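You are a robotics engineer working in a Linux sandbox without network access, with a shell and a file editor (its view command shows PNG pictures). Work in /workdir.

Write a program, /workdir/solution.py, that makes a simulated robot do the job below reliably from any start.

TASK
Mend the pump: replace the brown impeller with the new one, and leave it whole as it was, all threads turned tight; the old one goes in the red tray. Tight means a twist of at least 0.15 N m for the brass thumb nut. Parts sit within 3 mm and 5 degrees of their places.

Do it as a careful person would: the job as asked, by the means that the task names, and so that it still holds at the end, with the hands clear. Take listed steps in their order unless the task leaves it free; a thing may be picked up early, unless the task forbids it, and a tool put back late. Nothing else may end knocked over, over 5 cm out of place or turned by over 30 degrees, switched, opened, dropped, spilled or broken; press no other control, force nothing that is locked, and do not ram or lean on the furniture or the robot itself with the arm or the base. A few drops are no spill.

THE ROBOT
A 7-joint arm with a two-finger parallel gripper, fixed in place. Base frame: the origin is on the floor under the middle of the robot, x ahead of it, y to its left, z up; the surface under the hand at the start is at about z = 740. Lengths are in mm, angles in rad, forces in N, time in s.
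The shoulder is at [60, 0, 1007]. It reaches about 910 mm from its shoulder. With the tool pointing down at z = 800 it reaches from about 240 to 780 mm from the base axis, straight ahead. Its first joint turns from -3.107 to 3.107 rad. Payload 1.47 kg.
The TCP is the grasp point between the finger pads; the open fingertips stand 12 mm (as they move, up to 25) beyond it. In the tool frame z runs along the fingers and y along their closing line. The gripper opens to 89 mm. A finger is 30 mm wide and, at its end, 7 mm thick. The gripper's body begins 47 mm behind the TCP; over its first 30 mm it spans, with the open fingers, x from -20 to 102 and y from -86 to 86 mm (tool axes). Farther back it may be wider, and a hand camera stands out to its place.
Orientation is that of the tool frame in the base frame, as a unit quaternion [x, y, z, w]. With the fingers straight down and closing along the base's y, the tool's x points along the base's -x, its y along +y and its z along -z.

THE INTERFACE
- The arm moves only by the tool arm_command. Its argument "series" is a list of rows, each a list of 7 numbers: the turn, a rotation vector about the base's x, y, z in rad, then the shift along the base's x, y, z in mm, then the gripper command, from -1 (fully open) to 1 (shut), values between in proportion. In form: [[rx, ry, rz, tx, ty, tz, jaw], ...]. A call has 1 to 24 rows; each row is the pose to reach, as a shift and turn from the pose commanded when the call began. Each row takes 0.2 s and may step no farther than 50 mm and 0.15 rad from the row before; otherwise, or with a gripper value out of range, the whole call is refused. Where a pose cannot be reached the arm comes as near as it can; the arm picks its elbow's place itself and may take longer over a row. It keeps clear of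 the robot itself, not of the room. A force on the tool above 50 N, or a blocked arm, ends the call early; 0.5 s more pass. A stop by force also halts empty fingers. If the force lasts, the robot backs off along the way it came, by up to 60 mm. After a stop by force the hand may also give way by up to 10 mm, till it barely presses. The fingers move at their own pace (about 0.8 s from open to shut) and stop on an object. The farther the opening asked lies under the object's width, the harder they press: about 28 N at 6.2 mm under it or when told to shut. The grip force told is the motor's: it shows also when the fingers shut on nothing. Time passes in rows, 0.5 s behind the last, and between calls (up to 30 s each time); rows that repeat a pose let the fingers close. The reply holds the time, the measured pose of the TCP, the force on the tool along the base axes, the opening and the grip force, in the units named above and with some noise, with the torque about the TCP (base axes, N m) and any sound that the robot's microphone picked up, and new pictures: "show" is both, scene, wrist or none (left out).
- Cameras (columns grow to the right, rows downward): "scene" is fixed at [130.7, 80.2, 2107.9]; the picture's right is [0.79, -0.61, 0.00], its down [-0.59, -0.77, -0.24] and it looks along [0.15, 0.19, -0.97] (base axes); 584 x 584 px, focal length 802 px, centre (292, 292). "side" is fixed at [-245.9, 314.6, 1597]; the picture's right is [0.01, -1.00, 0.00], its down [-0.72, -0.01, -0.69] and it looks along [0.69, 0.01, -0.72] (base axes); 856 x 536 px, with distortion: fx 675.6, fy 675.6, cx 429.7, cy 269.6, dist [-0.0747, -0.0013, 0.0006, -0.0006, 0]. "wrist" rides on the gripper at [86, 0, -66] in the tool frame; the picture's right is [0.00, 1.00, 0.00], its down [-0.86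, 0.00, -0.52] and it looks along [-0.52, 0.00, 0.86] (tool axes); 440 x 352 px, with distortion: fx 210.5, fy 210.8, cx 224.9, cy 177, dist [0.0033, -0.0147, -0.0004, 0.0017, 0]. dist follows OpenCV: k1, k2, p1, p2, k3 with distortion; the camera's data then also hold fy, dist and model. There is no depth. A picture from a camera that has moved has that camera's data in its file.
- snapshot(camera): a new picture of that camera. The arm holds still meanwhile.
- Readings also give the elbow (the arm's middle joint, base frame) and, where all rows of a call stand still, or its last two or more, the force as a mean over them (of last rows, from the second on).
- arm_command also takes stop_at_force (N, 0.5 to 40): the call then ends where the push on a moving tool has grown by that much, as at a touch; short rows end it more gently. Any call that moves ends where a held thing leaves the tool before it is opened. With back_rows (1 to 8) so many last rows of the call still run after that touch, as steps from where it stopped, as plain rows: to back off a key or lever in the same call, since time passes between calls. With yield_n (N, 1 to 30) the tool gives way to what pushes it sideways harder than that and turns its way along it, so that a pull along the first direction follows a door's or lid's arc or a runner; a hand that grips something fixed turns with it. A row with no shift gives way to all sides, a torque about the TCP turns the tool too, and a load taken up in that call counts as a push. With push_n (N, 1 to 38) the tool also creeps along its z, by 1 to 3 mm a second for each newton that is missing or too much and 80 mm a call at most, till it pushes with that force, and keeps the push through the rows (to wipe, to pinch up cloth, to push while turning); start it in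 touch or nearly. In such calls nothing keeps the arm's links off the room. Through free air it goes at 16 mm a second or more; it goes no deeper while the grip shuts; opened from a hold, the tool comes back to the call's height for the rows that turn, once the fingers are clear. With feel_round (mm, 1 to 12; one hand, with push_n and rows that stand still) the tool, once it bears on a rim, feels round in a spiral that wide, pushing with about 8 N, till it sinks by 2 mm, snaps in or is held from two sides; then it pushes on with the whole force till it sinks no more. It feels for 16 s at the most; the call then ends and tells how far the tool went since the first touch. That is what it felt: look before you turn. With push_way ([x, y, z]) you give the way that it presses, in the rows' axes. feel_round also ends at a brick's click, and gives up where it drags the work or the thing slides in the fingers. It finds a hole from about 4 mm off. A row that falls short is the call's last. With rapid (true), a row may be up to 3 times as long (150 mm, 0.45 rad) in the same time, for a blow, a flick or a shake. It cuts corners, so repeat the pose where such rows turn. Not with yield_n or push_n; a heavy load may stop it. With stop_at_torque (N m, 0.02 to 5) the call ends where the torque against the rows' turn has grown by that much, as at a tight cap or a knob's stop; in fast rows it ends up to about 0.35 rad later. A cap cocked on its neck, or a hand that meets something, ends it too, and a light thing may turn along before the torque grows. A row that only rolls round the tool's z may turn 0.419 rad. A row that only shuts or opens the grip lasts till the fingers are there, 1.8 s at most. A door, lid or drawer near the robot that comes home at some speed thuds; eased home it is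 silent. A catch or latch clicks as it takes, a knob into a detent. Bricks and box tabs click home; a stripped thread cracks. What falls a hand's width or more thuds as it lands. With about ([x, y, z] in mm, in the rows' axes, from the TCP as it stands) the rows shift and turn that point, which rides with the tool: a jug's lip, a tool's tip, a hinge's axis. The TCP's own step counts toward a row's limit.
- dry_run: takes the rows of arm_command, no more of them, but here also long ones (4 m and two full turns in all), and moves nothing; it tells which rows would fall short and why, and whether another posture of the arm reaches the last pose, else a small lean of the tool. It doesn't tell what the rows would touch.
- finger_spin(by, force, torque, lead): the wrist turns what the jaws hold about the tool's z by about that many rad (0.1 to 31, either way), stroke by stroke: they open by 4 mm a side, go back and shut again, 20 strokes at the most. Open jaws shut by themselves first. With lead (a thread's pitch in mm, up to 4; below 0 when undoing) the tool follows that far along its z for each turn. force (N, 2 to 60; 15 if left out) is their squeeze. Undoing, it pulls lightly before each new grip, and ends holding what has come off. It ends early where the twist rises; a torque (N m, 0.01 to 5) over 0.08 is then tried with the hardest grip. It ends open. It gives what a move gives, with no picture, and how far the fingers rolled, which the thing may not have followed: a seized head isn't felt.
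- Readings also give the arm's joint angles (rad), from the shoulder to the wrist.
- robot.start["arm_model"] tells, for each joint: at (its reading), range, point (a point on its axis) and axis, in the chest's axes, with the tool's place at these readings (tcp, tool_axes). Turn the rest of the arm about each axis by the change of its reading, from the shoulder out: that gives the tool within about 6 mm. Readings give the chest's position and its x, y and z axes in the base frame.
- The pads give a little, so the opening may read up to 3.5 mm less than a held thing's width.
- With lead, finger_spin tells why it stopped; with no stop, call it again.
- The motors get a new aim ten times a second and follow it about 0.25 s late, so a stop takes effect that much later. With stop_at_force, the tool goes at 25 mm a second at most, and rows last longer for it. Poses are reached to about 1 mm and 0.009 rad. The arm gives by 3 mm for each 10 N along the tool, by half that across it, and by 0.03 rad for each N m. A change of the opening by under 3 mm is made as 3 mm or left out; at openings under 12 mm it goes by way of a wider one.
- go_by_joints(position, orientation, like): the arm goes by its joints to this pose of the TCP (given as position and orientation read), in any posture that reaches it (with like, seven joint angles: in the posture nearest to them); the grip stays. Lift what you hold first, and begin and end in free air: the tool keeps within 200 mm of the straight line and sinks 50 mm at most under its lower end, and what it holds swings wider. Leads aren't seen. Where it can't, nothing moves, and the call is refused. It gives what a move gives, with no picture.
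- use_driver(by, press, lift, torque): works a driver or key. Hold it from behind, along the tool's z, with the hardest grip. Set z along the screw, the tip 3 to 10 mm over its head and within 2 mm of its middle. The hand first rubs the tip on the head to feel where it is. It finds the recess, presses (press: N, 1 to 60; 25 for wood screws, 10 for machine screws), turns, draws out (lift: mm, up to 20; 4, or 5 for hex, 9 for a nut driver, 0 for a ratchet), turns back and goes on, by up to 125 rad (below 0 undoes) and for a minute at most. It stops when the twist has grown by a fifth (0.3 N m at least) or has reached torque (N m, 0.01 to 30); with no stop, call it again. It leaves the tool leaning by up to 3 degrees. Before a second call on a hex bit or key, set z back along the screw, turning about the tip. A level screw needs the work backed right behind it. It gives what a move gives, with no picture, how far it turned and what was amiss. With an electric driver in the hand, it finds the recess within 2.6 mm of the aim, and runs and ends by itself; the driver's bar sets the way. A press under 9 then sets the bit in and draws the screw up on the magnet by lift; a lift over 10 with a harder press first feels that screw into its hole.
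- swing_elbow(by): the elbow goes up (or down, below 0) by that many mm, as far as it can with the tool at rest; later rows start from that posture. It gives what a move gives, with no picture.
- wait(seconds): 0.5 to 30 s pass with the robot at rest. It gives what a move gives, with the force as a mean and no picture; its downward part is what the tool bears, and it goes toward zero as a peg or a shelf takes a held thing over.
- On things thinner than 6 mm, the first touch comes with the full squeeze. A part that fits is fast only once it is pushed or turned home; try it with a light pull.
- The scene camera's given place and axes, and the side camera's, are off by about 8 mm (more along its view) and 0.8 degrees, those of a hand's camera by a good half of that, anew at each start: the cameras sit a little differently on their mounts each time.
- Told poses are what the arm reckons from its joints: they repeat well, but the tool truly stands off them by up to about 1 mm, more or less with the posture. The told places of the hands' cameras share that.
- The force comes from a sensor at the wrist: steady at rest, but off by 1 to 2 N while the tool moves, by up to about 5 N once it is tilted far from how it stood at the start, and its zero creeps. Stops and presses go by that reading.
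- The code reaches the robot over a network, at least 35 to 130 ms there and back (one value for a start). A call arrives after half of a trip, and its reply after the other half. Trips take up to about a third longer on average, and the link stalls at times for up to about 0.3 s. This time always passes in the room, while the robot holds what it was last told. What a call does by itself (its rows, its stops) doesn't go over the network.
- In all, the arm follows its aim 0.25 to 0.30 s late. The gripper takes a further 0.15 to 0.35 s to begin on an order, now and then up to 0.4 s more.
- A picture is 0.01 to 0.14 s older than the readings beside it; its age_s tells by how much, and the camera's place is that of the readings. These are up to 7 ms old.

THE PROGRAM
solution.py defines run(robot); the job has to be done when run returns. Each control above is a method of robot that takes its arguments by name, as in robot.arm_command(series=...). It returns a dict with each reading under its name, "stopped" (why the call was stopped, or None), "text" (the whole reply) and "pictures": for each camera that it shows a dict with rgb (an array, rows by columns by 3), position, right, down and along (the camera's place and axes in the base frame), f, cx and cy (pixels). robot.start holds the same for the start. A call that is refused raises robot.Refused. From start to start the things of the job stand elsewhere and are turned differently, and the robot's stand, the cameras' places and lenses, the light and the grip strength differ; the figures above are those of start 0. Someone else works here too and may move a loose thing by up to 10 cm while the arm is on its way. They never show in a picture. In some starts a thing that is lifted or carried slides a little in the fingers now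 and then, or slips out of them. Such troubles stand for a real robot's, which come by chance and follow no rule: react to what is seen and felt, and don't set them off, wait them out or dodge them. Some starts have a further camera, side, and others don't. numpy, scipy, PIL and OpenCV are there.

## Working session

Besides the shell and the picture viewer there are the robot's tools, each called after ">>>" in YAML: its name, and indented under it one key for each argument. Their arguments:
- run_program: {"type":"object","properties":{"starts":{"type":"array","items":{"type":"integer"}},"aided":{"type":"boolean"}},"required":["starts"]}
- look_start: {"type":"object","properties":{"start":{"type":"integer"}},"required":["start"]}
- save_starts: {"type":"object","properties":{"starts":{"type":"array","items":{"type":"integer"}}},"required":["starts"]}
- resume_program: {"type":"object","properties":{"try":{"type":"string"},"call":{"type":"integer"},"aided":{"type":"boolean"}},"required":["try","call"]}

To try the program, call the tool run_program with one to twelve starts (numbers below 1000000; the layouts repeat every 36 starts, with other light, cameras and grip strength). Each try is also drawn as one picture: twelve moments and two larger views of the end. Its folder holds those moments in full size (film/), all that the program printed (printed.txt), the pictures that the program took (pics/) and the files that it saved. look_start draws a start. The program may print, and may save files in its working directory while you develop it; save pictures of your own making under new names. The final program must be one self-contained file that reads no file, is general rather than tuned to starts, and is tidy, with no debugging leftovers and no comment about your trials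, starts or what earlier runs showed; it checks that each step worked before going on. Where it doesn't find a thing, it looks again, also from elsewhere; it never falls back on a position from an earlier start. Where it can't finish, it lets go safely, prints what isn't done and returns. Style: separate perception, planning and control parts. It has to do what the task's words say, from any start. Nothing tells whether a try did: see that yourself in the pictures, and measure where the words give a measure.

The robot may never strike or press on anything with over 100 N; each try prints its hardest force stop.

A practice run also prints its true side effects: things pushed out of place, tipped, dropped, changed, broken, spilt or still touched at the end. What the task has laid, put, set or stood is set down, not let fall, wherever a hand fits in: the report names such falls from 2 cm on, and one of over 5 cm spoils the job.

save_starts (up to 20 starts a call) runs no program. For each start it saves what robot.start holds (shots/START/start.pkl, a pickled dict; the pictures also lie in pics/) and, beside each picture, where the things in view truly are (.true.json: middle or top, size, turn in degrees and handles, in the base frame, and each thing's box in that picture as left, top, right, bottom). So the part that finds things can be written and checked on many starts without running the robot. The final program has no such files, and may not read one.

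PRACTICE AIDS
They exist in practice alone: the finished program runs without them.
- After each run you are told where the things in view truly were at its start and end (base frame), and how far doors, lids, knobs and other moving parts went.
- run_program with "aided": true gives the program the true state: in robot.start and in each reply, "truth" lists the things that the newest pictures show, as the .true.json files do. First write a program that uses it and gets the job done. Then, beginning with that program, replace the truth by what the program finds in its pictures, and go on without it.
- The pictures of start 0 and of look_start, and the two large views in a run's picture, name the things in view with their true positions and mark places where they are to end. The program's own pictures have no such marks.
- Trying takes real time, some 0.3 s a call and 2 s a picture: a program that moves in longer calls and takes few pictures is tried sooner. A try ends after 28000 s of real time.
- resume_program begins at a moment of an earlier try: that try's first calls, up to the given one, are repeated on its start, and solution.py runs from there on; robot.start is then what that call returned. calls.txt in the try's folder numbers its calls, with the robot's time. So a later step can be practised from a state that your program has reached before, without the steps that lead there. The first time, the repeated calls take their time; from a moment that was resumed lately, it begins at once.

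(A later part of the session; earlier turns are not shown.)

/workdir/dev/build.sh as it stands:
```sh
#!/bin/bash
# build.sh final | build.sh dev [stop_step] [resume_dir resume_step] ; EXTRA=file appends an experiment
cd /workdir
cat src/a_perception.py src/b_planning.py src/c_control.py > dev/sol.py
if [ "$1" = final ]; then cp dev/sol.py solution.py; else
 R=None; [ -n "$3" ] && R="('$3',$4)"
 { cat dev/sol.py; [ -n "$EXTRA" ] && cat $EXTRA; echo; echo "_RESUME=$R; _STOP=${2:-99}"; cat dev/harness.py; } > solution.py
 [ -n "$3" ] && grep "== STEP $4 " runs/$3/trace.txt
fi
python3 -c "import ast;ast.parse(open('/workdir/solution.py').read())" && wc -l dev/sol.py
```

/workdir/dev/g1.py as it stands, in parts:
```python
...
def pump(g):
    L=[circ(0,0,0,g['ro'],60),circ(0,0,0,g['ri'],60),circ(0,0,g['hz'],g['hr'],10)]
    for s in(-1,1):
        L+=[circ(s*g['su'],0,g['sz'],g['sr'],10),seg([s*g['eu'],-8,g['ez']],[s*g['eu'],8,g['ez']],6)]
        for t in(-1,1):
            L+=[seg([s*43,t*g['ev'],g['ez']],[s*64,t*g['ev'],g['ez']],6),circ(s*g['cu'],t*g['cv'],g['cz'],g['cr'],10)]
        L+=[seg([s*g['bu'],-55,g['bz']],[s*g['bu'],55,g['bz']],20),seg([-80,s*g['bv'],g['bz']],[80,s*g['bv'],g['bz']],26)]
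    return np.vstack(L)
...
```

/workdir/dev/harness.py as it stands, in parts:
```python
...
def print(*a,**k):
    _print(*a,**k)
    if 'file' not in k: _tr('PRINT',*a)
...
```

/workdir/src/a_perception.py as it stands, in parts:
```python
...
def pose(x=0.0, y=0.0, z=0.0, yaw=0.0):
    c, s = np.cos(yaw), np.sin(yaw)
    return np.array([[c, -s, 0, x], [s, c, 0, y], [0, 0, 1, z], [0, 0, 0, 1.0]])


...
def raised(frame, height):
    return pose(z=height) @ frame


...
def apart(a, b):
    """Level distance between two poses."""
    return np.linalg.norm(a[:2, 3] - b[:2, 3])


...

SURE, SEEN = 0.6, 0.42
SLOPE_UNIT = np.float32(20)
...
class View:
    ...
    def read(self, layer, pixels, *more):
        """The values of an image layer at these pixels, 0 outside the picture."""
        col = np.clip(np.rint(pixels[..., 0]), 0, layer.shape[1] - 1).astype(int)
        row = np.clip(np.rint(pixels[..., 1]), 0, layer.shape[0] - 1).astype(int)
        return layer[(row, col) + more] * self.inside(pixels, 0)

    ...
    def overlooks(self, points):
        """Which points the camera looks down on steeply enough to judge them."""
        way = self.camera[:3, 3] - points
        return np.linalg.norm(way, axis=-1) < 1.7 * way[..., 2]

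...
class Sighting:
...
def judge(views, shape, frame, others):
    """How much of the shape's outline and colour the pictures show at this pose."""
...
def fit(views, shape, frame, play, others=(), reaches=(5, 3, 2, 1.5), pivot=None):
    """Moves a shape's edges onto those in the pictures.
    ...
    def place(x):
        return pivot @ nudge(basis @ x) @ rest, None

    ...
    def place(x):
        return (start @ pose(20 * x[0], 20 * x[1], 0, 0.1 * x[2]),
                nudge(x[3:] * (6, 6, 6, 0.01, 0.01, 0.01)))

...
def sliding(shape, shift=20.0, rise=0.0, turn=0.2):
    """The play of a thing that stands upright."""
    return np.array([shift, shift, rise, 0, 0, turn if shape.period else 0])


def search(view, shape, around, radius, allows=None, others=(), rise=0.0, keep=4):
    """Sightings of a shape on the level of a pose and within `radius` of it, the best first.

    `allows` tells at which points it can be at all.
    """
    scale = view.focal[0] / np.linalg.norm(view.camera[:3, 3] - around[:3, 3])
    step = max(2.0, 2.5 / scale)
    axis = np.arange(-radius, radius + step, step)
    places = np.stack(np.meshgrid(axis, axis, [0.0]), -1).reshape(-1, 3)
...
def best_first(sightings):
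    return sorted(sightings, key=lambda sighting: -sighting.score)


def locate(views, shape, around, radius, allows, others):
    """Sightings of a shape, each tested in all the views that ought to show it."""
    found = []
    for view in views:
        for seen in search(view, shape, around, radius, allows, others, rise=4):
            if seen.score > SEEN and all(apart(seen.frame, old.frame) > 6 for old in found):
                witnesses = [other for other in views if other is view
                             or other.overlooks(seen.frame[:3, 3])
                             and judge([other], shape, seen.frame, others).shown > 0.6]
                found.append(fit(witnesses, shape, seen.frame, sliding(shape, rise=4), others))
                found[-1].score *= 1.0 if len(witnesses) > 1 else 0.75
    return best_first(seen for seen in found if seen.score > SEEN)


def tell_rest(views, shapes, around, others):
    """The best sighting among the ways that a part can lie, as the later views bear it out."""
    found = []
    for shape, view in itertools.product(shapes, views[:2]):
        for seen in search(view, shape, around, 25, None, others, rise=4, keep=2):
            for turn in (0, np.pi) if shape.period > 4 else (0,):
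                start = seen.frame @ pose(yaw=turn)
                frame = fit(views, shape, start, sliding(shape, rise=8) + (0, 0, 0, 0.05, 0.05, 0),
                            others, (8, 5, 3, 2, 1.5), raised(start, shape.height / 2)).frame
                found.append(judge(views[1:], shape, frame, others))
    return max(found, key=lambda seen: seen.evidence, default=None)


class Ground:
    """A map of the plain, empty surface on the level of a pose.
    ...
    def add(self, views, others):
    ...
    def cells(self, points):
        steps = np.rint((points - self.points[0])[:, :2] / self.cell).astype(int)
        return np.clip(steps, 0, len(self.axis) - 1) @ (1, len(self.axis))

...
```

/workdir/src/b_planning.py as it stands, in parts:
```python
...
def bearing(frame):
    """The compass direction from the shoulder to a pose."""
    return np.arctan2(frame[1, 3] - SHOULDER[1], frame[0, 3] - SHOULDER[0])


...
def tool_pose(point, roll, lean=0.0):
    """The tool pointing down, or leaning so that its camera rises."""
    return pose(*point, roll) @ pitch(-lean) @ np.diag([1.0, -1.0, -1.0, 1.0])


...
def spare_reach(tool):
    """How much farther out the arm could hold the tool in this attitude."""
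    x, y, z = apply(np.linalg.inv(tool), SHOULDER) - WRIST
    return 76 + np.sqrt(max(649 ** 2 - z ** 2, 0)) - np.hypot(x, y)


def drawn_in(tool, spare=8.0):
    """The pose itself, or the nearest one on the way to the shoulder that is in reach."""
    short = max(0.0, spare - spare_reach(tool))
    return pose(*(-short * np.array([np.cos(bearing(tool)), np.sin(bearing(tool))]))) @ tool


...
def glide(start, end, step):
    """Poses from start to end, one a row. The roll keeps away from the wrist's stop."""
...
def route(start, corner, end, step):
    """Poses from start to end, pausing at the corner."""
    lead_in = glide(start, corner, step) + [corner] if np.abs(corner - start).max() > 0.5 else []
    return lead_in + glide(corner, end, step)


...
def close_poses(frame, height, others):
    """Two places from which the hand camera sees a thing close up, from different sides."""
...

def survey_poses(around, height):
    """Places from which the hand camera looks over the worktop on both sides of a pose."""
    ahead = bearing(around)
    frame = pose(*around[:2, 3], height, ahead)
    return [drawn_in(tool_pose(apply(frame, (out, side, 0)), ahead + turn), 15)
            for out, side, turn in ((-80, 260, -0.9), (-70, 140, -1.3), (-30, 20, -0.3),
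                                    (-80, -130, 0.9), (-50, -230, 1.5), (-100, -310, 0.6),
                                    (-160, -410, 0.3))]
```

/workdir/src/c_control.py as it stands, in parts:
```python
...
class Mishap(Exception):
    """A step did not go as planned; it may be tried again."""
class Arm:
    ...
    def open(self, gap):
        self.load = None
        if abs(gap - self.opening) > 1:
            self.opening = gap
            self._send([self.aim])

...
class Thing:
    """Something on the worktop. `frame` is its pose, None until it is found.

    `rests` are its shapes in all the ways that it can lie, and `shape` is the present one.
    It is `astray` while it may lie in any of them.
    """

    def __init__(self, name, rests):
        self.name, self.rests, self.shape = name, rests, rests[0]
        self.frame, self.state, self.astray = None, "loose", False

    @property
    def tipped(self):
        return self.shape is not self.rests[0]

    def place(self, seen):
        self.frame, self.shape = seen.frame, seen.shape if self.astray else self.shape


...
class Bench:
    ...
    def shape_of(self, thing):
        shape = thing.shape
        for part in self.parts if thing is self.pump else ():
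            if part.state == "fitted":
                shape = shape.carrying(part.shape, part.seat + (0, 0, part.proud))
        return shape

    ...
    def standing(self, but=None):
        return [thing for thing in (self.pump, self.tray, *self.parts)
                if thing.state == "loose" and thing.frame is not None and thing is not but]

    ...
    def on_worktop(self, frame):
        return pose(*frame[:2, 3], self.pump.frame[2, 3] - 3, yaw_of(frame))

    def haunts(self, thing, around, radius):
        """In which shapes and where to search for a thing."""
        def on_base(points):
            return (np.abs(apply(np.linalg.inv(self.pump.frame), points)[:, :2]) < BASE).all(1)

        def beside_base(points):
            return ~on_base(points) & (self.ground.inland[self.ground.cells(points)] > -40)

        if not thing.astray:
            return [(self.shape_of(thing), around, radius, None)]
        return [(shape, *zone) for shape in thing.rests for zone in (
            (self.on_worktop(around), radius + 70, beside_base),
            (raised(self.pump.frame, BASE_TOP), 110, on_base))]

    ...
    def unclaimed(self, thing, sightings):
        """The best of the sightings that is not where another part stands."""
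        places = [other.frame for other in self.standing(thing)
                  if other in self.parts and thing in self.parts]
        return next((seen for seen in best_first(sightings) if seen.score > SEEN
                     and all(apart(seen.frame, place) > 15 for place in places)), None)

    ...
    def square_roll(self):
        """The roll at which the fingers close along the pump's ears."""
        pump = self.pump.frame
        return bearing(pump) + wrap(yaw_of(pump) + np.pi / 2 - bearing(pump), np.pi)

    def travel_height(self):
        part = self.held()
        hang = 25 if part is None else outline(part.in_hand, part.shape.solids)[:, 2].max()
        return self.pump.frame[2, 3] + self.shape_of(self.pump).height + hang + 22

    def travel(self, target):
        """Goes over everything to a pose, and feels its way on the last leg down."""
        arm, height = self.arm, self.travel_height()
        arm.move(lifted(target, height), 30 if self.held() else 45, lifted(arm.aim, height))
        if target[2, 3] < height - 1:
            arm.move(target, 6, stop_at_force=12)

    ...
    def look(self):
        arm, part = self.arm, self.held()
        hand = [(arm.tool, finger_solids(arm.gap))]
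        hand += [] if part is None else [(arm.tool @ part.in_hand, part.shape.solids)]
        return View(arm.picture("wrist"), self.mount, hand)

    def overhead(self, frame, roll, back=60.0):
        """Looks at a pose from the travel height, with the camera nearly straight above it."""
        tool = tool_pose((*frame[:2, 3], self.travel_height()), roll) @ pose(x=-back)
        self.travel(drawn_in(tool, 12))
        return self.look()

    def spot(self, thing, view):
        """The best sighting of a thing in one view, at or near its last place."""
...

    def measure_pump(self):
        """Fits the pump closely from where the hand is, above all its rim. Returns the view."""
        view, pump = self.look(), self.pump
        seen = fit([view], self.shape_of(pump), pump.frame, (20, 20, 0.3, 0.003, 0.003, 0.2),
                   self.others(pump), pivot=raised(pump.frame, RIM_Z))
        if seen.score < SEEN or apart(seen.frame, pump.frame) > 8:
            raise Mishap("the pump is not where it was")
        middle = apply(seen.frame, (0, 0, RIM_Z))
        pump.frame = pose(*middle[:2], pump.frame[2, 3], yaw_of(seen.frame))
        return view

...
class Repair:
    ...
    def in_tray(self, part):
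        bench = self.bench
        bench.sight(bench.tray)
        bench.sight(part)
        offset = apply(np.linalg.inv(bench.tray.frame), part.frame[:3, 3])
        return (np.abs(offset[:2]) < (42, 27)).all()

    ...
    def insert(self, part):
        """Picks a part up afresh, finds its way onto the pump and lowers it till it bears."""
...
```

```bash
cd /workdir && cp -r src src_026 && python3 - <<'EOF'
import re
def sub(path, old, new):
    s=open(path).read(); assert s.count(old)==1,(path,old,s.count(old)); open(path,'w').write(s.replace(old,new))
A,B,C='src/a_perception.py','src/b_planning.py','src/c_control.py'
sub(B,'''    short = max(0.0, spare - spare_reach(tool))
    return pose(*(-short * np.array([np.cos(bearing(tool)), np.sin(bearing(tool))]))) @ tool
''','''    inward = -np.array([np.cos(bearing(tool)), np.sin(bearing(tool))])
    for _ in range(6):
        tool = pose(*(inward * np.clip(spare - spare_reach(tool), 0, 80))) @ tool
    return tool
''')
sub(B,'''    """Poses from start to end, pausing at the corner."""
    lead_in = glide(start, corner, step) + [corner] if np.abs(corner - start).max() > 0.5 else []
    return lead_in + glide(corner, end, step)
''','''    """Poses from start to end, pausing at the corner and keeping within reach."""
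    lead_in = glide(start, corner, step) + [corner] if np.abs(corner - start).max() > 0.5 else []
    path = [drawn_in(tool, 0) for tool in lead_in + glide(corner, end, step)[:-1]] + [end]
    return [tool for a, b in zip([start] + path, path) for tool in glide(a, b, step + 1)]
''')
sub(B,'''def survey_poses(around, height):''','''def hunting_poses(frame, height):
    """Places from which the hand camera looks down on a spot from three sides."""
    return [drawn_in(tool_pose((*frame[:2, 3], height), bearing(frame) + turn) @ pose(x=-back), 12)
            for turn, back in ((1.2, 15), (0, 110), (-1.2, 15))]


def survey_poses(around, height):''')
sub(A,'''def search(view, shape, around, radius, allows=None''','''def rocking(shape):
    """The play of a thing that has fallen and may lean on something."""
    return sliding(shape, rise=8) + (0, 0, 0, 0.05, 0.05, 0)


def search(view, shape, around, radius, allows=None''')
sub(A,'''                frame = fit(views, shape, start, sliding(shape, rise=8) + (0, 0, 0, 0.05, 0.05, 0),
                            others, (8, 5, 3, 2, 1.5), raised(start, shape.height / 2)).frame
''','''                frame = fit(views, shape, start, rocking(shape), others, (8, 5, 3, 2, 1.5),
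                            raised(start, shape.height / 2)).frame
''')
EOF
ls -la runs/025*/log.pkl runs/024*/log.pkl runs/023*/log.pkl runs/026*/ 2>/dev/null | head -40; cat dev/gv.py
```

```text
-rw-r--r-- 1 agent agent 29181878 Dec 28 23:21 runs/023_start13/log.pkl
-rw-r--r-- 1 agent agent 29178885 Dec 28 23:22 runs/023_start15/log.pkl
-rw-r--r-- 1 agent agent 29180326 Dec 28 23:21 runs/023_start16/log.pkl
-rw-r--r-- 1 agent agent 29182960 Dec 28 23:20 runs/023_start17/log.pkl
-rw-r--r-- 1 agent agent 29181198 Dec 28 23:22 runs/023_start18/log.pkl
-rw-r--r-- 1 agent agent 34793424 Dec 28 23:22 runs/023_start19/log.pkl
-rw-r--r-- 1 agent agent 30585931 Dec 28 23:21 runs/023_start21/log.pkl
-rw-r--r-- 1 agent agent 29182282 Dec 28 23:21 runs/023_start22/log.pkl
-rw-r--r-- 1 agent agent 32930665 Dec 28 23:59 runs/024_start3/log.pkl
-rw-r--r-- 1 agent agent 34792373 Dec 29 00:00 runs/024_start8/log.pkl
-rw-r--r-- 1 agent agent 14164499 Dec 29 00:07 runs/025_start1/log.pkl
-rw-r--r-- 1 agent agent 14163923 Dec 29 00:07 runs/025_start12/log.pkl
-rw-r--r-- 1 agent agent 18311472 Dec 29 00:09 runs/025_start15/log.pkl
-rw-r--r-- 1 agent agent 14163209 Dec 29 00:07 runs/025_start19/log.pkl
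-rw-r--r-- 1 agent agent 23445837 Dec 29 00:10 runs/025_start5/log.pkl
-rw-r--r-- 1 agent agent 16507055 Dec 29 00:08 runs/025_start9/log.pkl

runs/026_start1/:
total 41572
drwxr-xr-x  2 agent agent     4096 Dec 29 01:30 .
drwxr-xr-x 67 agent agent     4096 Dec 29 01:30 ..
-rw-r--r--  1 agent agent    10781 Jan  1  1970 calls.txt
-rw-r--r--  1 agent agent     1867 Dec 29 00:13 ck0.pkl
-rw-r--r--  1 agent agent 21385164 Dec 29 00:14 ck1.pkl
-rw-r--r--  1 agent agent  2184786 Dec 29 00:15 ck2.pkl
-rw-r--r--  1 agent agent  2184879 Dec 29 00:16 ck3.pkl
-rw-r--r--  1 agent agent  2184938 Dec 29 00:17 ck4.pkl
-rw-r--r--  1 agent agent  2185204 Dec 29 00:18 ck5.pkl
-rw-r--r--  1 agent agent  2185264 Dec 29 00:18 ck6.pkl
-rw-r--r--  1 agent agent  2185518 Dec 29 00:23 ck7.pkl
-rw-r--r--  1 agent agent  2185577 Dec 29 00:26 ck8.pkl
-rw-r--r--  1 agent agent  2185522 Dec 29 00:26 ck9.pkl
-rw-r--r--  1 agent agent  2185543 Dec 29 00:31 ck99.pkl
-rw-r--r--  1 agent agent  1305405 Jan  1  1970 film.png
-rw-r--r--  1 agent agent      553 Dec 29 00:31 printed.txt
-rw-r--r--  1 agent agent    82920 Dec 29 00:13 solution.py
-rw-r--r--  1 agent agent    75264 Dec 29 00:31 trace.txt

runs/026_start12/:
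total 45932
# gv.py RUN... : ground maps with hull
import sys,pickle,numpy as np,cv2
sys.path.insert(0,'dev'); import sol as S
ims=[]
for r in sys.argv[1:]:
    n,a,b,c,ts=pickle.load(open(f'runs/{r}/ck2.pkl','rb')); g=c['ground']; N=len(g['axis']); room=g['room'].reshape(N,N)
    inl=g['inland'].reshape(N,N); hull=(inl>-40)*0.8+(inl>0)*.6+(inl>100)*.8
    im=np.dstack([hull*110,np.clip(room*4,0,200)+(room>0)*55,(room>0)*80]).astype(np.uint8)
    for t in ts:
        if t['frame'] is not None: cv2.circle(im,tuple(np.rint((t['frame'][:2,3]-g['points'][0,:2])/4).astype(int).tolist()),3,(0,0,255),-1)
    im=np.ascontiguousarray(im[::-1]); cv2.putText(im,r[9:],(3,14),0,.5,(255,255,255)); ims.append(im)
while len(ims)%5: ims.append(ims[0]*0)
cv2.imwrite('dev/v/a.png',np.vstack([np.hstack(ims[i:i+5]) for i in range(0,len(ims),5)]))
```

```bash
cd /workdir && dev/build.sh dev >/dev/null && python3 dev/gv.py 026_start1 026_start5 026_start9 026_start12 026_start15 026_start19 025_start9 && ls shots/19/pics
```

```text
000_scene.json
000_scene.png
000_scene.true.json
000_side.json
000_side.png
000_side.true.json
000_wrist.json
000_wrist.png
000_wrist.true.json
```

View /workdir/dev/v/a.png

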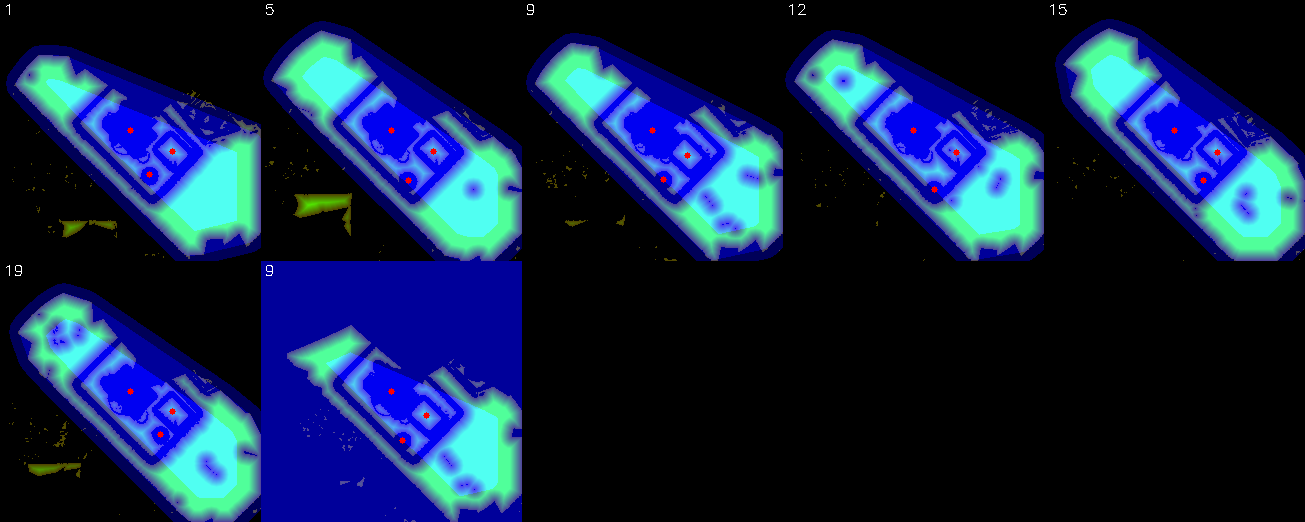

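```bash
cd /workdir && python3 - <<'EOF'
def sub(path, old, new):
    s=open(path).read(); assert s.count(old)==1,(path,old,s.count(old)); open(path,'w').write(s.replace(old,new))
A,B,C='src/a_perception.py','src/b_planning.py','src/c_control.py'
sub(A,'''def locate(views, shape, around, radius, allows, others):
    """Sightings of a shape, each tested in all the views that ought to show it."""
    found = []
    for view in views:
        for seen in search(view, shape, around, radius, allows, others, rise=4):
            if seen.score > SEEN and all(apart(seen.frame, old.frame) > 6 for old in found):
                witnesses = [other for other in views if other is view
                             or other.overlooks(seen.frame[:3, 3])
                             and judge([other], shape, seen.frame, others).shown > 0.6]
                found.append(fit(witnesses, shape, seen.frame, sliding(shape, rise=4), others))
                found[-1].score *= 1.0 if len(witnesses) > 1 else 0.75
    return best_first(seen for seen in found if seen.score > SEEN)
''','''def locate(views, shape, around, radius, allows, others):
    """Sightings of a shape, each tested in all the views that ought to show it."""
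    found = []
    for view in views:
        for seen in search(view, shape, around, radius, allows, others, rise=4):
            if seen.score > FAINT and all(apart(seen.frame, old.frame) > 6 or old.score < SURE
                                          for old in found):
                witnesses = [other for other in views if other is view
                             or other.overlooks(seen.frame[:3, 3])
                             and judge([other], shape, seen.frame, others).shown > 0.6]
                found.append(refit(witnesses, shape, seen.frame, others))
                found[-1].score *= 1.0 if len(witnesses) > 1 else 0.75
    return best_first(seen for seen in found if seen.score > SEEN)
''')
sub(A,'''def rocking(shape):
    """The play of a thing that has fallen and may lean on something."""
    return sliding(shape, rise=8) + (0, 0, 0, 0.05, 0.05, 0)
''','''def refit(views, shape, frame, others):
    """Fits a shape in several views, allowing that it leans on something."""
    return fit(views, shape, frame, sliding(shape, rise=6) + (0, 0, 0, 0.05, 0.05, 0), others,
               (8, 5, 4, 3, 2, 1.5), raised(frame, shape.height / 2))
''')
sub(A,'''                start = seen.frame @ pose(yaw=turn)
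                frame = fit(views, shape, start, rocking(shape), others, (8, 5, 3, 2, 1.5),
                            raised(start, shape.height / 2)).frame
''','''                frame = refit(views, shape, seen.frame @ pose(yaw=turn), others).frame
''')
sub(A,"SURE, SEEN = 0.6, 0.42","SURE, SEEN, FAINT = 0.6, 0.42, 0.35")
sub(C,"self.ground.cells(points)] > -40)","self.ground.cells(points)] > 0)")
EOF
grep -n "def spot" -A75 src/c_control.py | head -5
```

```text
289:    def spot(self, thing, view):
290-        """The best sighting of a thing in one view, at or near its last place."""
291-        shape, others = self.shape_of(thing), self.others(thing)
292-        found = [fit([view], shape, thing.frame, sliding(shape), others)]
293-        if found[0].score < SURE or thing.astray:
```

```bash
cd /workdir && python3 - <<'EOF'
def sub(path, old, new):
    s=open(path).read(); assert s.count(old)==1,(path,old,s.count(old)); open(path,'w').write(s.replace(old,new))
A,B,C='src/a_perception.py','src/b_planning.py','src/c_control.py'
sub(A,'''def locate(views, shape, around, radius, allows, others):''','''def locate(views, shape, around, radius, allows, others, fallen):''')
sub(A,'''            if seen.score > FAINT and all(apart(seen.frame, old.frame) > 6 or old.score < SURE
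                                          for old in found):
''','''            if seen.score > SEEN and all(apart(seen.frame, old.frame) > 6 or old.score < SURE
                                         for old in found):
''')
sub(A,'''                found.append(refit(witnesses, shape, seen.frame, others))
                found[-1].score *= 1.0 if len(witnesses) > 1 else 0.75
''','''                seen = fit(witnesses, shape, seen.frame, sliding(shape, rise=4), others)
                if fallen and len(witnesses) > 1:
                    seen = best_first([seen, refit(witnesses, shape, seen.frame, others)])[0]
                seen.score *= 1.0 if len(witnesses) > 1 else 0.75
                found.append(seen)
''')
sub(A,"SURE, SEEN, FAINT = 0.6, 0.42, 0.35","SURE, SEEN = 0.6, 0.42")
s=open(C).read()
a=s.index("    def spot(self, thing, view):"); b=s.index("    def measure_pump(self):")
s=s[:a]+'''    def spot(self, thing, view):
        """The best sighting of a thing in one view, at or near its last place."""
        shape, others = self.shape_of(thing), self.others(thing)
        found = [fit([view], shape, thing.frame, sliding(shape), others)]
        if found[0].score < SURE:
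            found += search(view, shape, thing.frame, 140, self.on_table, others,
                            rise=0 if thing is self.pump else 4)
        return self.unclaimed(thing, found)

    def pick_out(self, thing, views, around, radius):
        """The best sighting of a thing in several views, within `radius` of a pose."""
        others = self.others(thing)
        return self.unclaimed(thing, [seen for haunt in self.haunts(thing, around, radius)
                                      for seen in locate(views, *haunt, others, thing.astray)])

    def refresh(self, view, but=None):
        """Follows the things that ought to show in this view and have been moved."""
        for thing in self.standing(but):
            if judge([view], self.shape_of(thing), thing.frame, self.others(thing)).shown > 0.35:
                seen = self.spot(thing, view)
                if seen and seen.score > SURE and apart(seen.frame, thing.frame) > 3:
                    thing.place(seen)

    def looks(self, tools):
        """Views from these poses of the tool."""
        views = []
        for tool in tools:
            self.travel(tool)
            views.append(self.look())
        return views

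    def survey(self, wanted):
        """Looks over the whole worktop for these things and for bare ground."""
        level = self.on_worktop(self.pump.frame)
        views = self.looks(survey_poses(level, self.travel_height() + 60))
        self.ground = self.ground or Ground(level)
        self.ground.add(views, self.others())
        views, self.views = self.views + views, []
        for thing in wanted:
            seen = self.pick_out(thing, views, level, 520)
            if seen is None:
                thing.blanks = []
                raise Mishap(f"the {thing.name} is not to be seen")
            thing.place(seen)

    def sight(self, thing):
        """Finds a thing anew from above. Returns the view that shows it."""
        misses = 0
        for _ in range(7):
            view = self.overhead(thing.frame, self.square_roll() + (0, 0.7, -0.7)[misses % 3])
            self.refresh(view, thing)
            seen = self.spot(thing, view)
            if seen:
                moved = apart(seen.frame, thing.frame)
                thing.place(seen)
                if moved < 8:
                    return view
            else:
                misses += 1
                if misses == 3:
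                    thing.astray = thing in self.parts
                    self.hunt(thing)
        raise Mishap(f"the {thing.name} is not to be seen")

    def hunt(self, thing):
        """Looks for a thing from three sides of its last place, then all over the worktop."""
        views = self.looks(hunting_poses(thing.frame, self.travel_height()))
        seen = self.pick_out(thing, views, thing.frame, 200)
        if seen and seen.score > SURE:
            thing.place(seen)
        else:
            self.views = views
            self.survey([thing])

    def examine(self, part):
        """Finds a part that is astray, and tells from close up how it lies."""
        self.arm.open(70)
        self.hunt(part)
        views = [self.overhead(part.frame, self.square_roll())]
        self.refresh(views[0], part)
        others = self.others(part)
        views += self.looks(close_poses(part.frame, part.shape.height, others))
        seen = tell_rest(views, part.rests, part.frame, others) if views[1:] else None
        if seen is None or seen.score < SEEN:
            part.blanks.append(part.frame)
            raise Mishap(f"the {part.name} is not where it was")
        part.blanks = []
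        part.place(seen)

'''+s[b:]
open(C,'w').write(s)
sub(C,'''    It is `astray` while it may lie in any of them.
''','''    It is `astray` while it may lie in any of them. `blanks` are the places where it seemed
    to be from afar, but not from close up.
''')
sub(C,'''self.frame, self.state, self.astray = None, "loose", False''','''self.frame, self.state, self.astray, self.blanks = None, "loose", False, []''')
sub(C,'''    def haunts(self, thing, around, radius):''','''    def on_table(self, points):
        return self.ground.inland[self.ground.cells(points)] > 0

    def haunts(self, thing, around, radius):''')
sub(C,'''            return ~on_base(points) & (self.ground.inland[self.ground.cells(points)] > 0)''','''            return self.on_table(points) & ~on_base(points)''')
sub(C,'''            (self.on_worktop(around), radius + 70, beside_base),''','''            (self.on_worktop(around), radius, beside_base),''')
sub(C,'''        """The best of the sightings that is not where another part stands."""
        places = [other.frame for other in self.standing(thing)
                  if other in self.parts and thing in self.parts]
''','''        """The best of the sightings that is not at a blank or where another part stands."""
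        places = thing.blanks + [other.frame for other in self.standing(thing)
                                 if other in self.parts and thing in self.parts]
''')
EOF
grep -n "sight(" src/c_control.py
```

```text
338:    def sight(self, thing):
516:        bench.sight(bench.pump)
545:        views = [] if part.astray else [bench.sight(part)]
548:            views = [bench.sight(part)]
623:        bench.sight(bench.tray)
624:        bench.sight(part)
633:        bench.sight(bench.tray)
721:        bench.sight(bench.pump)
757:            bench.sight(bench.pump)
```

```bash
cd /workdir && sed -n 205,385p src/c_control.py && sed -n 540,552p src/c_control.py && sed -n 618,645p src/c_control.py
```

```text
    def seat_of(self, part):
        return self.pump.frame @ pose(*part.seat)

    def standing(self, but=None):
        return [thing for thing in (self.pump, self.tray, *self.parts)
                if thing.state == "loose" and thing.frame is not None and thing is not but]

    def held(self):
        return next((part for part in self.parts if part.state == "held"), None)

    def others(self, but=None):
        return [self.shape_of(thing).body(thing.frame) for thing in self.standing(but)]

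    def obstacles(self, but=None):
        return np.vstack([self.bumps] + [outline(*other) for other in self.others(but)])

    def on_worktop(self, frame):
        return pose(*frame[:2, 3], self.pump.frame[2, 3] - 3, yaw_of(frame))

    def on_table(self, points):
        return self.ground.inland[self.ground.cells(points)] > 0

    def haunts(self, thing, around, radius):
        """In which shapes and where to search for a thing."""
        def on_base(points):
            return (np.abs(apply(np.linalg.inv(self.pump.frame), points)[:, :2]) < BASE).all(1)

        def beside_base(points):
            return self.on_table(points) & ~on_base(points)

        if not thing.astray:
            return [(self.shape_of(thing), around, radius, None)]
        return [(shape, *zone) for shape in thing.rests for zone in (
            (self.on_worktop(around), radius, beside_base),
            (raised(self.pump.frame, BASE_TOP), 110, on_base))]

    def lose(self, part):
        """Notes that a part has come to rest somehow, somewhere under the hand."""
        part.state, part.astray, part.shape = "loose", True, part.rests[0]
        part.frame = self.on_worktop(self.arm.tool @ part.in_hand)

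    def unclaimed(self, thing, sightings):
        """The best of the sightings that is not at a blank or where another part stands."""
        places = thing.blanks + [other.frame for other in self.standing(thing)
                                 if other in self.parts and thing in self.parts]
        return next((seen for seen in best_first(sightings) if seen.score > SEEN
                     and all(apart(seen.frame, place) > 15 for place in places)), None)

    # ---- Getting about

    def square_roll(self):
        """The roll at which the fingers close along the pump's ears."""
        pump = self.pump.frame
        return bearing(pump) + wrap(yaw_of(pump) + np.pi / 2 - bearing(pump), np.pi)

    def travel_height(self):
        part = self.held()
        hang = 25 if part is None else outline(part.in_hand, part.shape.solids)[:, 2].max()
        return self.pump.frame[2, 3] + self.shape_of(self.pump).height + hang + 22

    def travel(self, target):
        """Goes over everything to a pose, and feels its way on the last leg down."""
        arm, height = self.arm, self.travel_height()
        arm.move(lifted(target, height), 30 if self.held() else 45, lifted(arm.aim, height))
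        if target[2, 3] < height - 1:
            arm.move(target, 6, stop_at_force=12)

    def settle(self):
        """Rises clear of everything and brings the elbow upright."""
        arm = self.arm
        top = lifted(arm.aim, self.travel_height() + 40)
        arm.move(top, 20, raised(arm.aim, min(20, top[2, 3] - arm.aim[2, 3])))
        arm.straighten(drawn_in(tool_pose(top[:3, 3], self.square_roll()), 20))

    # ---- Looking

    def look(self):
        arm, part = self.arm, self.held()
        hand = [(arm.tool, finger_solids(arm.gap))]
        hand += [] if part is None else [(arm.tool @ part.in_hand, part.shape.solids)]
        return View(arm.picture("wrist"), self.mount, hand)

    def overhead(self, frame, roll, back=60.0):
        """Looks at a pose from the travel height, with the camera nearly straight above it."""
        tool = tool_pose((*frame[:2, 3], self.travel_height()), roll) @ pose(x=-back)
        self.travel(drawn_in(tool, 12))
        return self.look()

    def spot(self, thing, view):
        """The best sighting of a thing in one view, at or near its last place."""
        shape, others = self.shape_of(thing), self.others(thing)
        found = [fit([view], shape, thing.frame, sliding(shape), others)]
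        if found[0].score < SURE:
            found += search(view, shape, thing.frame, 140, self.on_table, others,
                            rise=0 if thing is self.pump else 4)
        return self.unclaimed(thing, found)

    def pick_out(self, thing, views, around, radius):
        """The best sighting of a thing in several views, within `radius` of a pose."""
        others = self.others(thing)
        return self.unclaimed(thing, [seen for haunt in self.haunts(thing, around, radius)
                                      for seen in locate(views, *haunt, others, thing.astray)])

    def refresh(self, view, but=None):
        """Follows the things that ought to show in this view and have been moved."""
        for thing in self.standing(but):
            if judge([view], self.shape_of(thing), thing.frame, self.others(thing)).shown > 0.35:
                seen = self.spot(thing, view)
                if seen and seen.score > SURE and apart(seen.frame, thing.frame) > 3:
                    thing.place(seen)

    def looks(self, tools):
        """Views from these poses of the tool."""
        views = []
        for tool in tools:
            self.travel(tool)
            views.append(self.look())
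        return views

    def survey(self, wanted):
        """Looks over the whole worktop for these things and for bare ground."""
        level = self.on_worktop(self.pump.frame)
        views = self.looks(survey_poses(level, self.travel_height() + 60))
        self.ground = self.ground or Ground(level)
        self.ground.add(views, self.others())
        views, self.views = self.views + views, []
        for thing in wanted:
            seen = self.pick_out(thing, views, level, 520)
            if seen is None:
                thing.blanks = []
                raise Mishap(f"the {thing.name} is not to be seen")
            thing.place(seen)

    def sight(self, thing):
        """Finds a thing anew from above. Returns the view that shows it."""
        misses = 0
        for _ in range(7):
            view = self.overhead(thing.frame, self.square_roll() + (0, 0.7, -0.7)[misses % 3])
            self.refresh(view, thing)
            seen = self.spot(thing, view)
            if seen:
                moved = apart(seen.frame, thing.frame)
                thing.place(seen)
                if moved < 8:
                    return view
            else:
                misses += 1
                if misses == 3:
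                    thing.astray = thing in self.parts
                    self.hunt(thing)
        raise Mishap(f"the {thing.name} is not to be seen")

    def hunt(self, thing):
        """Looks for a thing from three sides of its last place, then all over the worktop."""
        views = self.looks(hunting_poses(thing.frame, self.travel_height()))
        seen = self.pick_out(thing, views, thing.frame, 200)
        if seen and seen.score > SURE:
            thing.place(seen)
        else:
            self.views = views
            self.survey([thing])

    def examine(self, part):
        """Finds a part that is astray, and tells from close up how it lies."""
        self.arm.open(70)
        self.hunt(part)
        views = [self.overhead(part.frame, self.square_roll())]
        self.refresh(views[0], part)
        others = self.others(part)
        views += self.looks(close_poses(part.frame, part.shape.height, others))
        seen = tell_rest(views, part.rests, part.frame, others) if views[1:] else None
        if seen is None or seen.score < SEEN:
            part.blanks.append(part.frame)
            raise Mishap(f"the {part.name} is not where it was")
        part.blanks = []
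        part.place(seen)

    def measure_pump(self):
        """Fits the pump closely from where the hand is, above all its rim. Returns the view."""
        view, pump = self.look(), self.pump
        seen = fit([view], self.shape_of(pump), pump.frame, (20, 20, 0.3, 0.003, 0.003, 0.2),
        raise Mishap(f"the {part.name} does not stand up")

    def pick_up(self, part):
        """Finds a loose part, measures it from two places and lifts it."""
        arm, bench = self.arm, self.bench
        views = [] if part.astray else [bench.sight(part)]
        if part.astray:
            self.stand_up(part)
            views = [bench.sight(part)]
        roll = bench.square_roll()
        if part.shape.period:
            roll += wrap(yaw_of(part.frame) - yaw_of(bench.pump.frame), part.shape.period)
        tool, gap = choose_hold(part.frame, part.holds(), roll, bench.obstacles(part))
                bench.ground.forbid(tool, 25)
            raise

    def in_tray(self, part):
        bench = self.bench
        bench.sight(bench.tray)
        bench.sight(part)
        offset = apply(np.linalg.inv(bench.tray.frame), part.frame[:3, 3])
        return (np.abs(offset[:2]) < (42, 27)).all()

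    def scrap(self, part):
        bench = self.bench
        if part.state == "loose" and self.in_tray(part) and not part.astray:
            return
        self.free(part)
        bench.sight(bench.tray)
        tray = bench.tray.frame
        shortfall = max(0.0, 25 - spare_reach(tool_over(tray, 60, 0)))
        toward = apply(np.linalg.inv(tray), SHOULDER)[:2]
        offset = np.clip(toward / np.linalg.norm(toward) * shortfall, (-22, -9), (22, 9))
        tool, _ = choose_hold(tray @ pose(*offset, 4), [(part.in_hand[2, 3], part.open_gap)],
                              bench.square_roll(), bench.obstacles(bench.tray))
        self.set_down(part, tool)
        if not self.in_tray(part):
            raise Mishap(f"the {part.name} is not in the red tray")

    # ---- Taking apart
```

```bash
cd /workdir && python3 - <<'EOF'
def sub(path, old, new):
    s=open(path).read(); assert s.count(old)==1,(path,old,s.count(old)); open(path,'w').write(s.replace(old,new))
C='src/c_control.py'
sub(C,"        return (np.abs(offset[:2]) < (42, 27)).all()\n","        return (np.abs(offset[:2]) < (42, 27)).all() and not part.astray\n")
sub(C,'''part.state == "loose" and self.in_tray(part) and not part.astray:''','''part.state == "loose" and not part.astray and self.in_tray(part):''')
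EOF
EXTRA=dev/x_drop.py dev/build.sh dev && python3 - <<'EOF'
import sys; sys.path.insert(0,'/workdir/dev'); import sol as S, numpy as np
a=S.drawn_in(S.tool_pose((640,300,960),1.4,1.0),8); b=S.drawn_in(S.tool_pose((700,100,960),-0.6,0),8)
for a,b in((a,b),(b,a),(S.tool_pose((400,0,900),0),S.tool_pose((500,300,950),1))):
    p=S.route(a,a,b,45); print(len(p),len(S.glide(a,b,45)),min(map(S.spare_reach,p)),min(map(S.spare_reach,S.glide(a,b,45))),max(np.linalg.norm(x[:3,3]-y[:3,3]) for x,y in zip([a]+p,p)),max(S.Rotation.from_matrix(x[:3,:3]@y[:3,:3].T).magnitude() for x,y in zip([a]+p,p)))
EOF
```

```text
1689 dev/sol.py
22 22 45.64938181816376 45.649381818163874 9.491187735373263 0.1016324521138745
22 22 55.86869344531112 55.86869344531124 9.491187735373263 0.10163245211387462
8 8 164.0239868540433 164.0239868540433 40.0195264839553 0.12500000000000008
```

>>> run_program:
  starts: [5,15,19,1,9,26]
  aided: true

```text
start 5: the program ran to its end; ended at 1995 s after 870 calls; force stops 0; side effects: pump strainer on the floor; picture: runs/027_start5/film.png
truly, at the start (base frame, mm): grey pump cover middle [322.0, 463.0, 878.0], turned -45.0 degrees; new impeller middle [390.0, 263.0, 761.0], turned 144.0 degrees; brass thumb nut middle [282.0, 503.0, 878.0], turned -45.0 degrees; brass thumb nut middle [361.0, 424.0, 878.0], turned -45.0 degrees; black strainer middle [322.0, 463.0, 887.0], turned -45.0 degrees; pump scrap top [491.0, 378.0, 750.0], turned -45.0 degrees; blue cooler pump middle [328.0, 470.0, 814.0], turned -45.0 degrees; grey tray middle [350.0, 435.0, 747.0], turned -45.0 degrees; red tray middle [491.0, 378.0, 755.0], turned -45.0 degrees; pump leaflet middle [596.0, 641.0, 873.0], turned -43.0 degrees
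truly, at the end (base frame, mm): grey pump cover middle [321.0, 463.0, 878.0], turned -45.0 degrees; new impeller middle [642.0, -66.0, 755.0], turned -90.0 degrees; brass thumb nut middle [282.0, 503.0, 878.0], turned -45.0 degrees; brass thumb nut middle [143.0, 611.0, 747.0], turned 116.0 degrees; black strainer middle [207.0, 375.0, 22.0], turned 115.0 degrees; brown impeller middle [321.0, 463.0, 866.0], turned -45.0 degrees; pump scrap top [491.0, 378.0, 750.0], turned -45.0 degrees; red tray middle [491.0, 378.0, 755.0], turned -45.0 degrees
While trying to s0: the hand met something on its way.
While trying to s0: the part slipped out of the fingers.
While trying to s0: the part slipped out of the fingers.
While trying to s0: the hand met something on its way.
While trying to S0: the part slipped out of the fingers.
While trying to I1: the arm fell short of a pose.
While trying to I1: the arm fell short of a pose.
While trying to I1: the arm fell short of a pose.
While trying to I1: the new impeller is not where it was.
While trying to S1: the strainer is not to be seen.
While trying to S1: the strainer is not to be seen.
While trying to S1: the strainer is not to be seen.
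While trying to S1: the strainer is not to be seen.
While trying to S1: the strainer is not to be seen.
While trying to S1: the strainer is not to be seen.
While trying to S1: the strainer is not to be seen.
While trying to S1: the strainer is not to be seen.
While trying to S1: the strainer is not to be seen.
While trying to S1: the strainer is not to be seen.
Not done: S1; n1; N1; i2; I2; s2; S2; n2; N2

start 15: the program ran to its end; ended at 2077 s after 879 calls; force stops 0; side effects: none; picture: runs/027_start15/film.png
truly, at the start (base frame, mm): grey pump cover middle [428.0, 569.0, 878.0], turned -45.0 degrees; new impeller middle [545.0, 371.0, 761.0], turned 77.0 degrees; brass thumb nut middle [388.0, 609.0, 878.0], turned -45.0 degrees; brass thumb nut middle [467.0, 530.0, 878.0], turned -45.0 degrees; black strainer middle [428.0, 569.0, 887.0], turned -45.0 degrees; pump scrap top [598.0, 484.0, 750.0], turned -45.0 degrees
truly, at the end (base frame, mm): grey pump cover middle [428.0, 569.0, 878.0], turned -45.0 degrees; new impeller middle [529.0, 238.0, 755.0], turned -33.0 degrees; brass thumb nut middle [388.0, 609.0, 878.0], turned -45.0 degrees; brass thumb nut middle [901.0, 522.0, 752.0], turned -130.0 degrees; black strainer middle [698.0, 160.0, 756.0], turned -70.0 degrees; brown impeller middle [428.0, 569.0, 866.0], turned -45.0 degrees; pump scrap top [597.0, 484.0, 750.0], turned -45.0 degrees; red tray middle [597.0, 484.0, 755.0], turned -45.0 degrees
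While trying to s0: the strainer is not where it was.
While trying to n1: the arm fell short of a pose.
While trying to N1: there is no room to put the thumb nut down.
While trying to N1: the thumb nut is not to be seen.
While trying to N1: the thumb nut is not to be seen.
While trying to N1: the thumb nut is not to be seen.
While trying to N1: the thumb nut is not to be seen.
While trying to N1: the thumb nut is not to be seen.
While trying to N1: the thumb nut is not to be seen.
While trying to N1: the thumb nut is not to be seen.
While trying to N1: the thumb nut is not to be seen.
While trying to N1: the thumb nut is not to be seen.
Not done: N1; i2; I2; s2; S2; n2; N2

start 19: the program ran to its end; ended at 1919 s after 807 calls; force stops 0; side effects: none; picture: runs/027_start19/film.png
truly, at the start (base frame, mm): grey pump cover middle [357.0, 499.0, 878.0], turned -45.0 degrees; new impeller middle [478.0, 327.0, 761.0], turned -124.0 degrees; brass thumb nut middle [317.0, 538.0, 878.0], turned -45.0 degrees; brass thumb nut middle [397.0, 459.0, 878.0], turned -45.0 degrees; black strainer middle [357.0, 499.0, 887.0], turned -45.0 degrees; pump scrap top [527.0, 414.0, 750.0], turned -45.0 degrees
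truly, at the end (base frame, mm): grey pump cover middle [356.0, 499.0, 878.0], turned -45.0 degrees; new impeller middle [81.0, 638.0, 755.0], turned -143.0 degrees; brass thumb nut middle [317.0, 539.0, 878.0], turned -45.0 degrees; brass thumb nut middle [548.0, 410.0, 757.0], turned 95.0 degrees; black strainer middle [547.0, 409.0, 766.0], turned 145.0 degrees; brown impeller middle [356.0, 499.0, 866.0], turned -45.0 degrees; pump scrap top [527.0, 414.0, 750.0], turned -45.0 degrees; red tray middle [527.0, 414.0, 755.0], turned -45.0 degrees
While trying to s0: the strainer is not where it was.
While trying to S2: the strainer is not to be seen.
While trying to S2: the strainer is not to be seen.
While trying to S2: the strainer is not to be seen.
While trying to S2: the strainer is not to be seen.
While trying to S2: the strainer is not to be seen.
While trying to S2: the strainer is not to be seen.
While trying to S2: the strainer is not to be seen.
While trying to S2: the strainer is not to be seen.
While trying to S2: the strainer is not to be seen.
While trying to S2: the strainer is not to be seen.
Not done: S2; n2; N2

start 1: the program ran to its end; ended at 1573 s after 588 calls; force stops 0; side effects: pump new on the floor; picture: runs/027_start1/film.png
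truly, at the start (base frame, mm): grey pump cover middle [216.0, 569.0, 878.0], turned -45.0 degrees; new impeller middle [293.0, 392.0, 761.0], turned -45.0 degrees; brass thumb nut middle [176.0, 609.0, 878.0], turned -45.0 degrees; brass thumb nut middle [255.0, 530.0, 878.0], turned -45.0 degrees; black strainer middle [216.0, 569.0, 887.0], turned -45.0 degrees; pump scrap top [385.0, 484.0, 750.0], turned -45.0 degrees; red tray middle [385.0, 484.0, 755.0], turned -45.0 degrees; blue cooler pump middle [222.0, 576.0, 814.0], turned -45.0 degrees; grey tray middle [244.0, 541.0, 747.0], turned -45.0 degrees; pump leaflet middle [463.0, 738.0, 873.0], turned -51.0 degrees
truly, at the end (base frame, mm): grey pump cover middle [217.0, 569.0, 878.0], turned -45.0 degrees; new impeller middle [-393.0, 755.0, 21.0], turned -17.0 degrees; brass thumb nut middle [177.0, 608.0, 878.0], turned -45.0 degrees; brass thumb nut middle [452.0, 185.0, 747.0], turned 16.0 degrees; black strainer middle [570.0, 188.0, 756.0], turned -102.0 degrees; brown impeller middle [217.0, 569.0, 866.0], turned -45.0 degrees; pump scrap top [385.0, 484.0, 750.0], turned -45.0 degrees; red tray middle [385.0, 484.0, 755.0], turned -45.0 degrees; blue cooler pump middle [223.0, 575.0, 814.0], turned -45.0 degrees; grey tray middle [244.0, 541.0, 747.0], turned -45.0 degrees
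While trying to I1: the new impeller is not where it was.
While trying to I1: the new impeller is not where it was.
While trying to I1: the new impeller is not where it was.
While trying to I1: the new impeller is not where it was.
While trying to I1: the fingers closed to 42.0 mm, not on the part.
While trying to I1: the new impeller is not where it was.
While trying to I1: the new impeller is not where it was.
While trying to I1: the new impeller is not where it was.
While trying to I1: the new impeller is not where it was.
While trying to I1: the new impeller is not where it was.
Not done: I1; s1; S1; n1; N1; i2; I2; s2; S2; n2; N2

start 9: the program ran to its end; ended at 2074 s after 806 calls; force stops 0; side effects: pump new on the floor; picture: runs/027_start9/film.png
truly, at the start (base frame, mm): grey pump cover middle [286.0, 569.0, 878.0], turned -45.0 degrees; new impeller middle [331.0, 375.0, 761.0], turned -138.0 degrees; brass thumb nut middle [247.0, 609.0, 878.0], turned -45.0 degrees; brass thumb nut middle [326.0, 530.0, 878.0], turned -45.0 degrees; black strainer middle [286.0, 569.0, 887.0], turned -45.0 degrees; pump scrap top [424.0, 472.0, 750.0], turned -45.0 degrees
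truly, at the end (base frame, mm): grey pump cover middle [286.0, 569.0, 878.0], turned -45.0 degrees; new impeller middle [66.0, 378.0, 21.0], turned 60.0 degrees; brass thumb nut middle [247.0, 609.0, 878.0], turned -45.0 degrees; brass thumb nut middle [471.0, 248.0, 747.0], turned 38.0 degrees; black strainer middle [551.0, 161.0, 756.0], turned -33.0 degrees; brown impeller middle [286.0, 569.0, 866.0], turned -45.0 degrees; pump scrap top [424.0, 472.0, 750.0], turned -44.0 degrees; red tray middle [424.0, 472.0, 755.0], turned -44.0 degrees
While trying to i0: the part slipped out of the fingers.
While trying to s0: the part slipped out of the fingers.
While trying to I1: the new impeller is not where it was.
While trying to I1: the new impeller is not where it was.
While trying to I1: the fingers met something on their way to the new impeller.
While trying to I1: the new impeller is not to be seen.
While trying to I1: the new impeller is not to be seen.
While trying to I1: the new impeller is not to be seen.
While trying to I1: the new impeller is not to be seen.
While trying to I1: the new impeller is not where it was.
While trying to I1: the new impeller is not where it was.
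While trying to I1: the new impeller is not to be seen.
Not done: I1; s1; S1; n1; N1; i2; I2; s2; S2; n2; N2

start 26: the program ran to its end; ended at 2617 s after 1154 calls; force stops 0; side effects: none; picture: runs/027_start26/film.png
truly, at the start (base frame, mm): grey pump cover middle [392.0, 605.0, 878.0], turned -45.0 degrees; new impeller middle [501.0, 398.0, 761.0], turned 158.0 degrees; brass thumb nut middle [353.0, 644.0, 878.0], turned -45.0 degrees; brass thumb nut middle [432.0, 565.0, 878.0], turned -45.0 degrees; black strainer middle [392.0, 605.0, 887.0], turned -45.0 degrees; pump scrap top [562.0, 520.0, 750.0], turned -45.0 degrees
truly, at the end (base frame, mm): grey pump cover middle [385.0, 586.0, 878.0], turned -45.0 degrees; new impeller middle [665.0, 313.0, 755.0], turned -71.0 degrees; brass thumb nut middle [346.0, 626.0, 878.0], turned -45.0 degrees; brass thumb nut middle [665.0, 248.0, 779.0], turned 25.0 degrees; black strainer middle [681.0, 247.0, 756.0], turned -152.0 degrees; brown impeller middle [385.0, 586.0, 866.0], turned -45.0 degrees; pump scrap top [562.0, 520.0, 750.0], turned -45.0 degrees; red tray middle [562.0, 520.0, 755.0], turned -45.0 degrees
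While trying to n0: there is no room to put the thumb nut down.
While trying to N0: the hand met something on its way.
While trying to N0: the fingers met something on their way to the thumb nut.
While trying to N0: the fingers met something on their way to the thumb nut.
While trying to N0: the fingers met something on their way to the thumb nut.
While trying to N0: the fingers met something on their way to the thumb nut.
While trying to i1: the arm fell short of a pose.
While trying to S1: the strainer is not where it was.
While trying to S1: the strainer is not to be seen.
While trying to S1: the strainer is not where it was.
While trying to S1: the hand met something on its way.
While trying to S1: the fingers closed to 53.6 mm, not on the part.
While trying to n1: the arm fell short of a pose.
While trying to N1: there is no room to put the thumb nut down.
While trying to N1: the thumb nut is not to be seen.
While trying to N1: the thumb nut is not where it was.
While trying to N1: the thumb nut is not to be seen.
While trying to N1: the thumb nut is not to be seen.
While trying to N1: the thumb nut is not where it was.
While trying to N1: the thumb nut is not to be seen.
While trying to N1: the thumb nut is not to be seen.
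While trying to N1: the thumb nut is not where it was.
While trying to N1: the thumb nut is not to be seen.
Not done: N1; i2; I2; s2; S2; n2; N2
```

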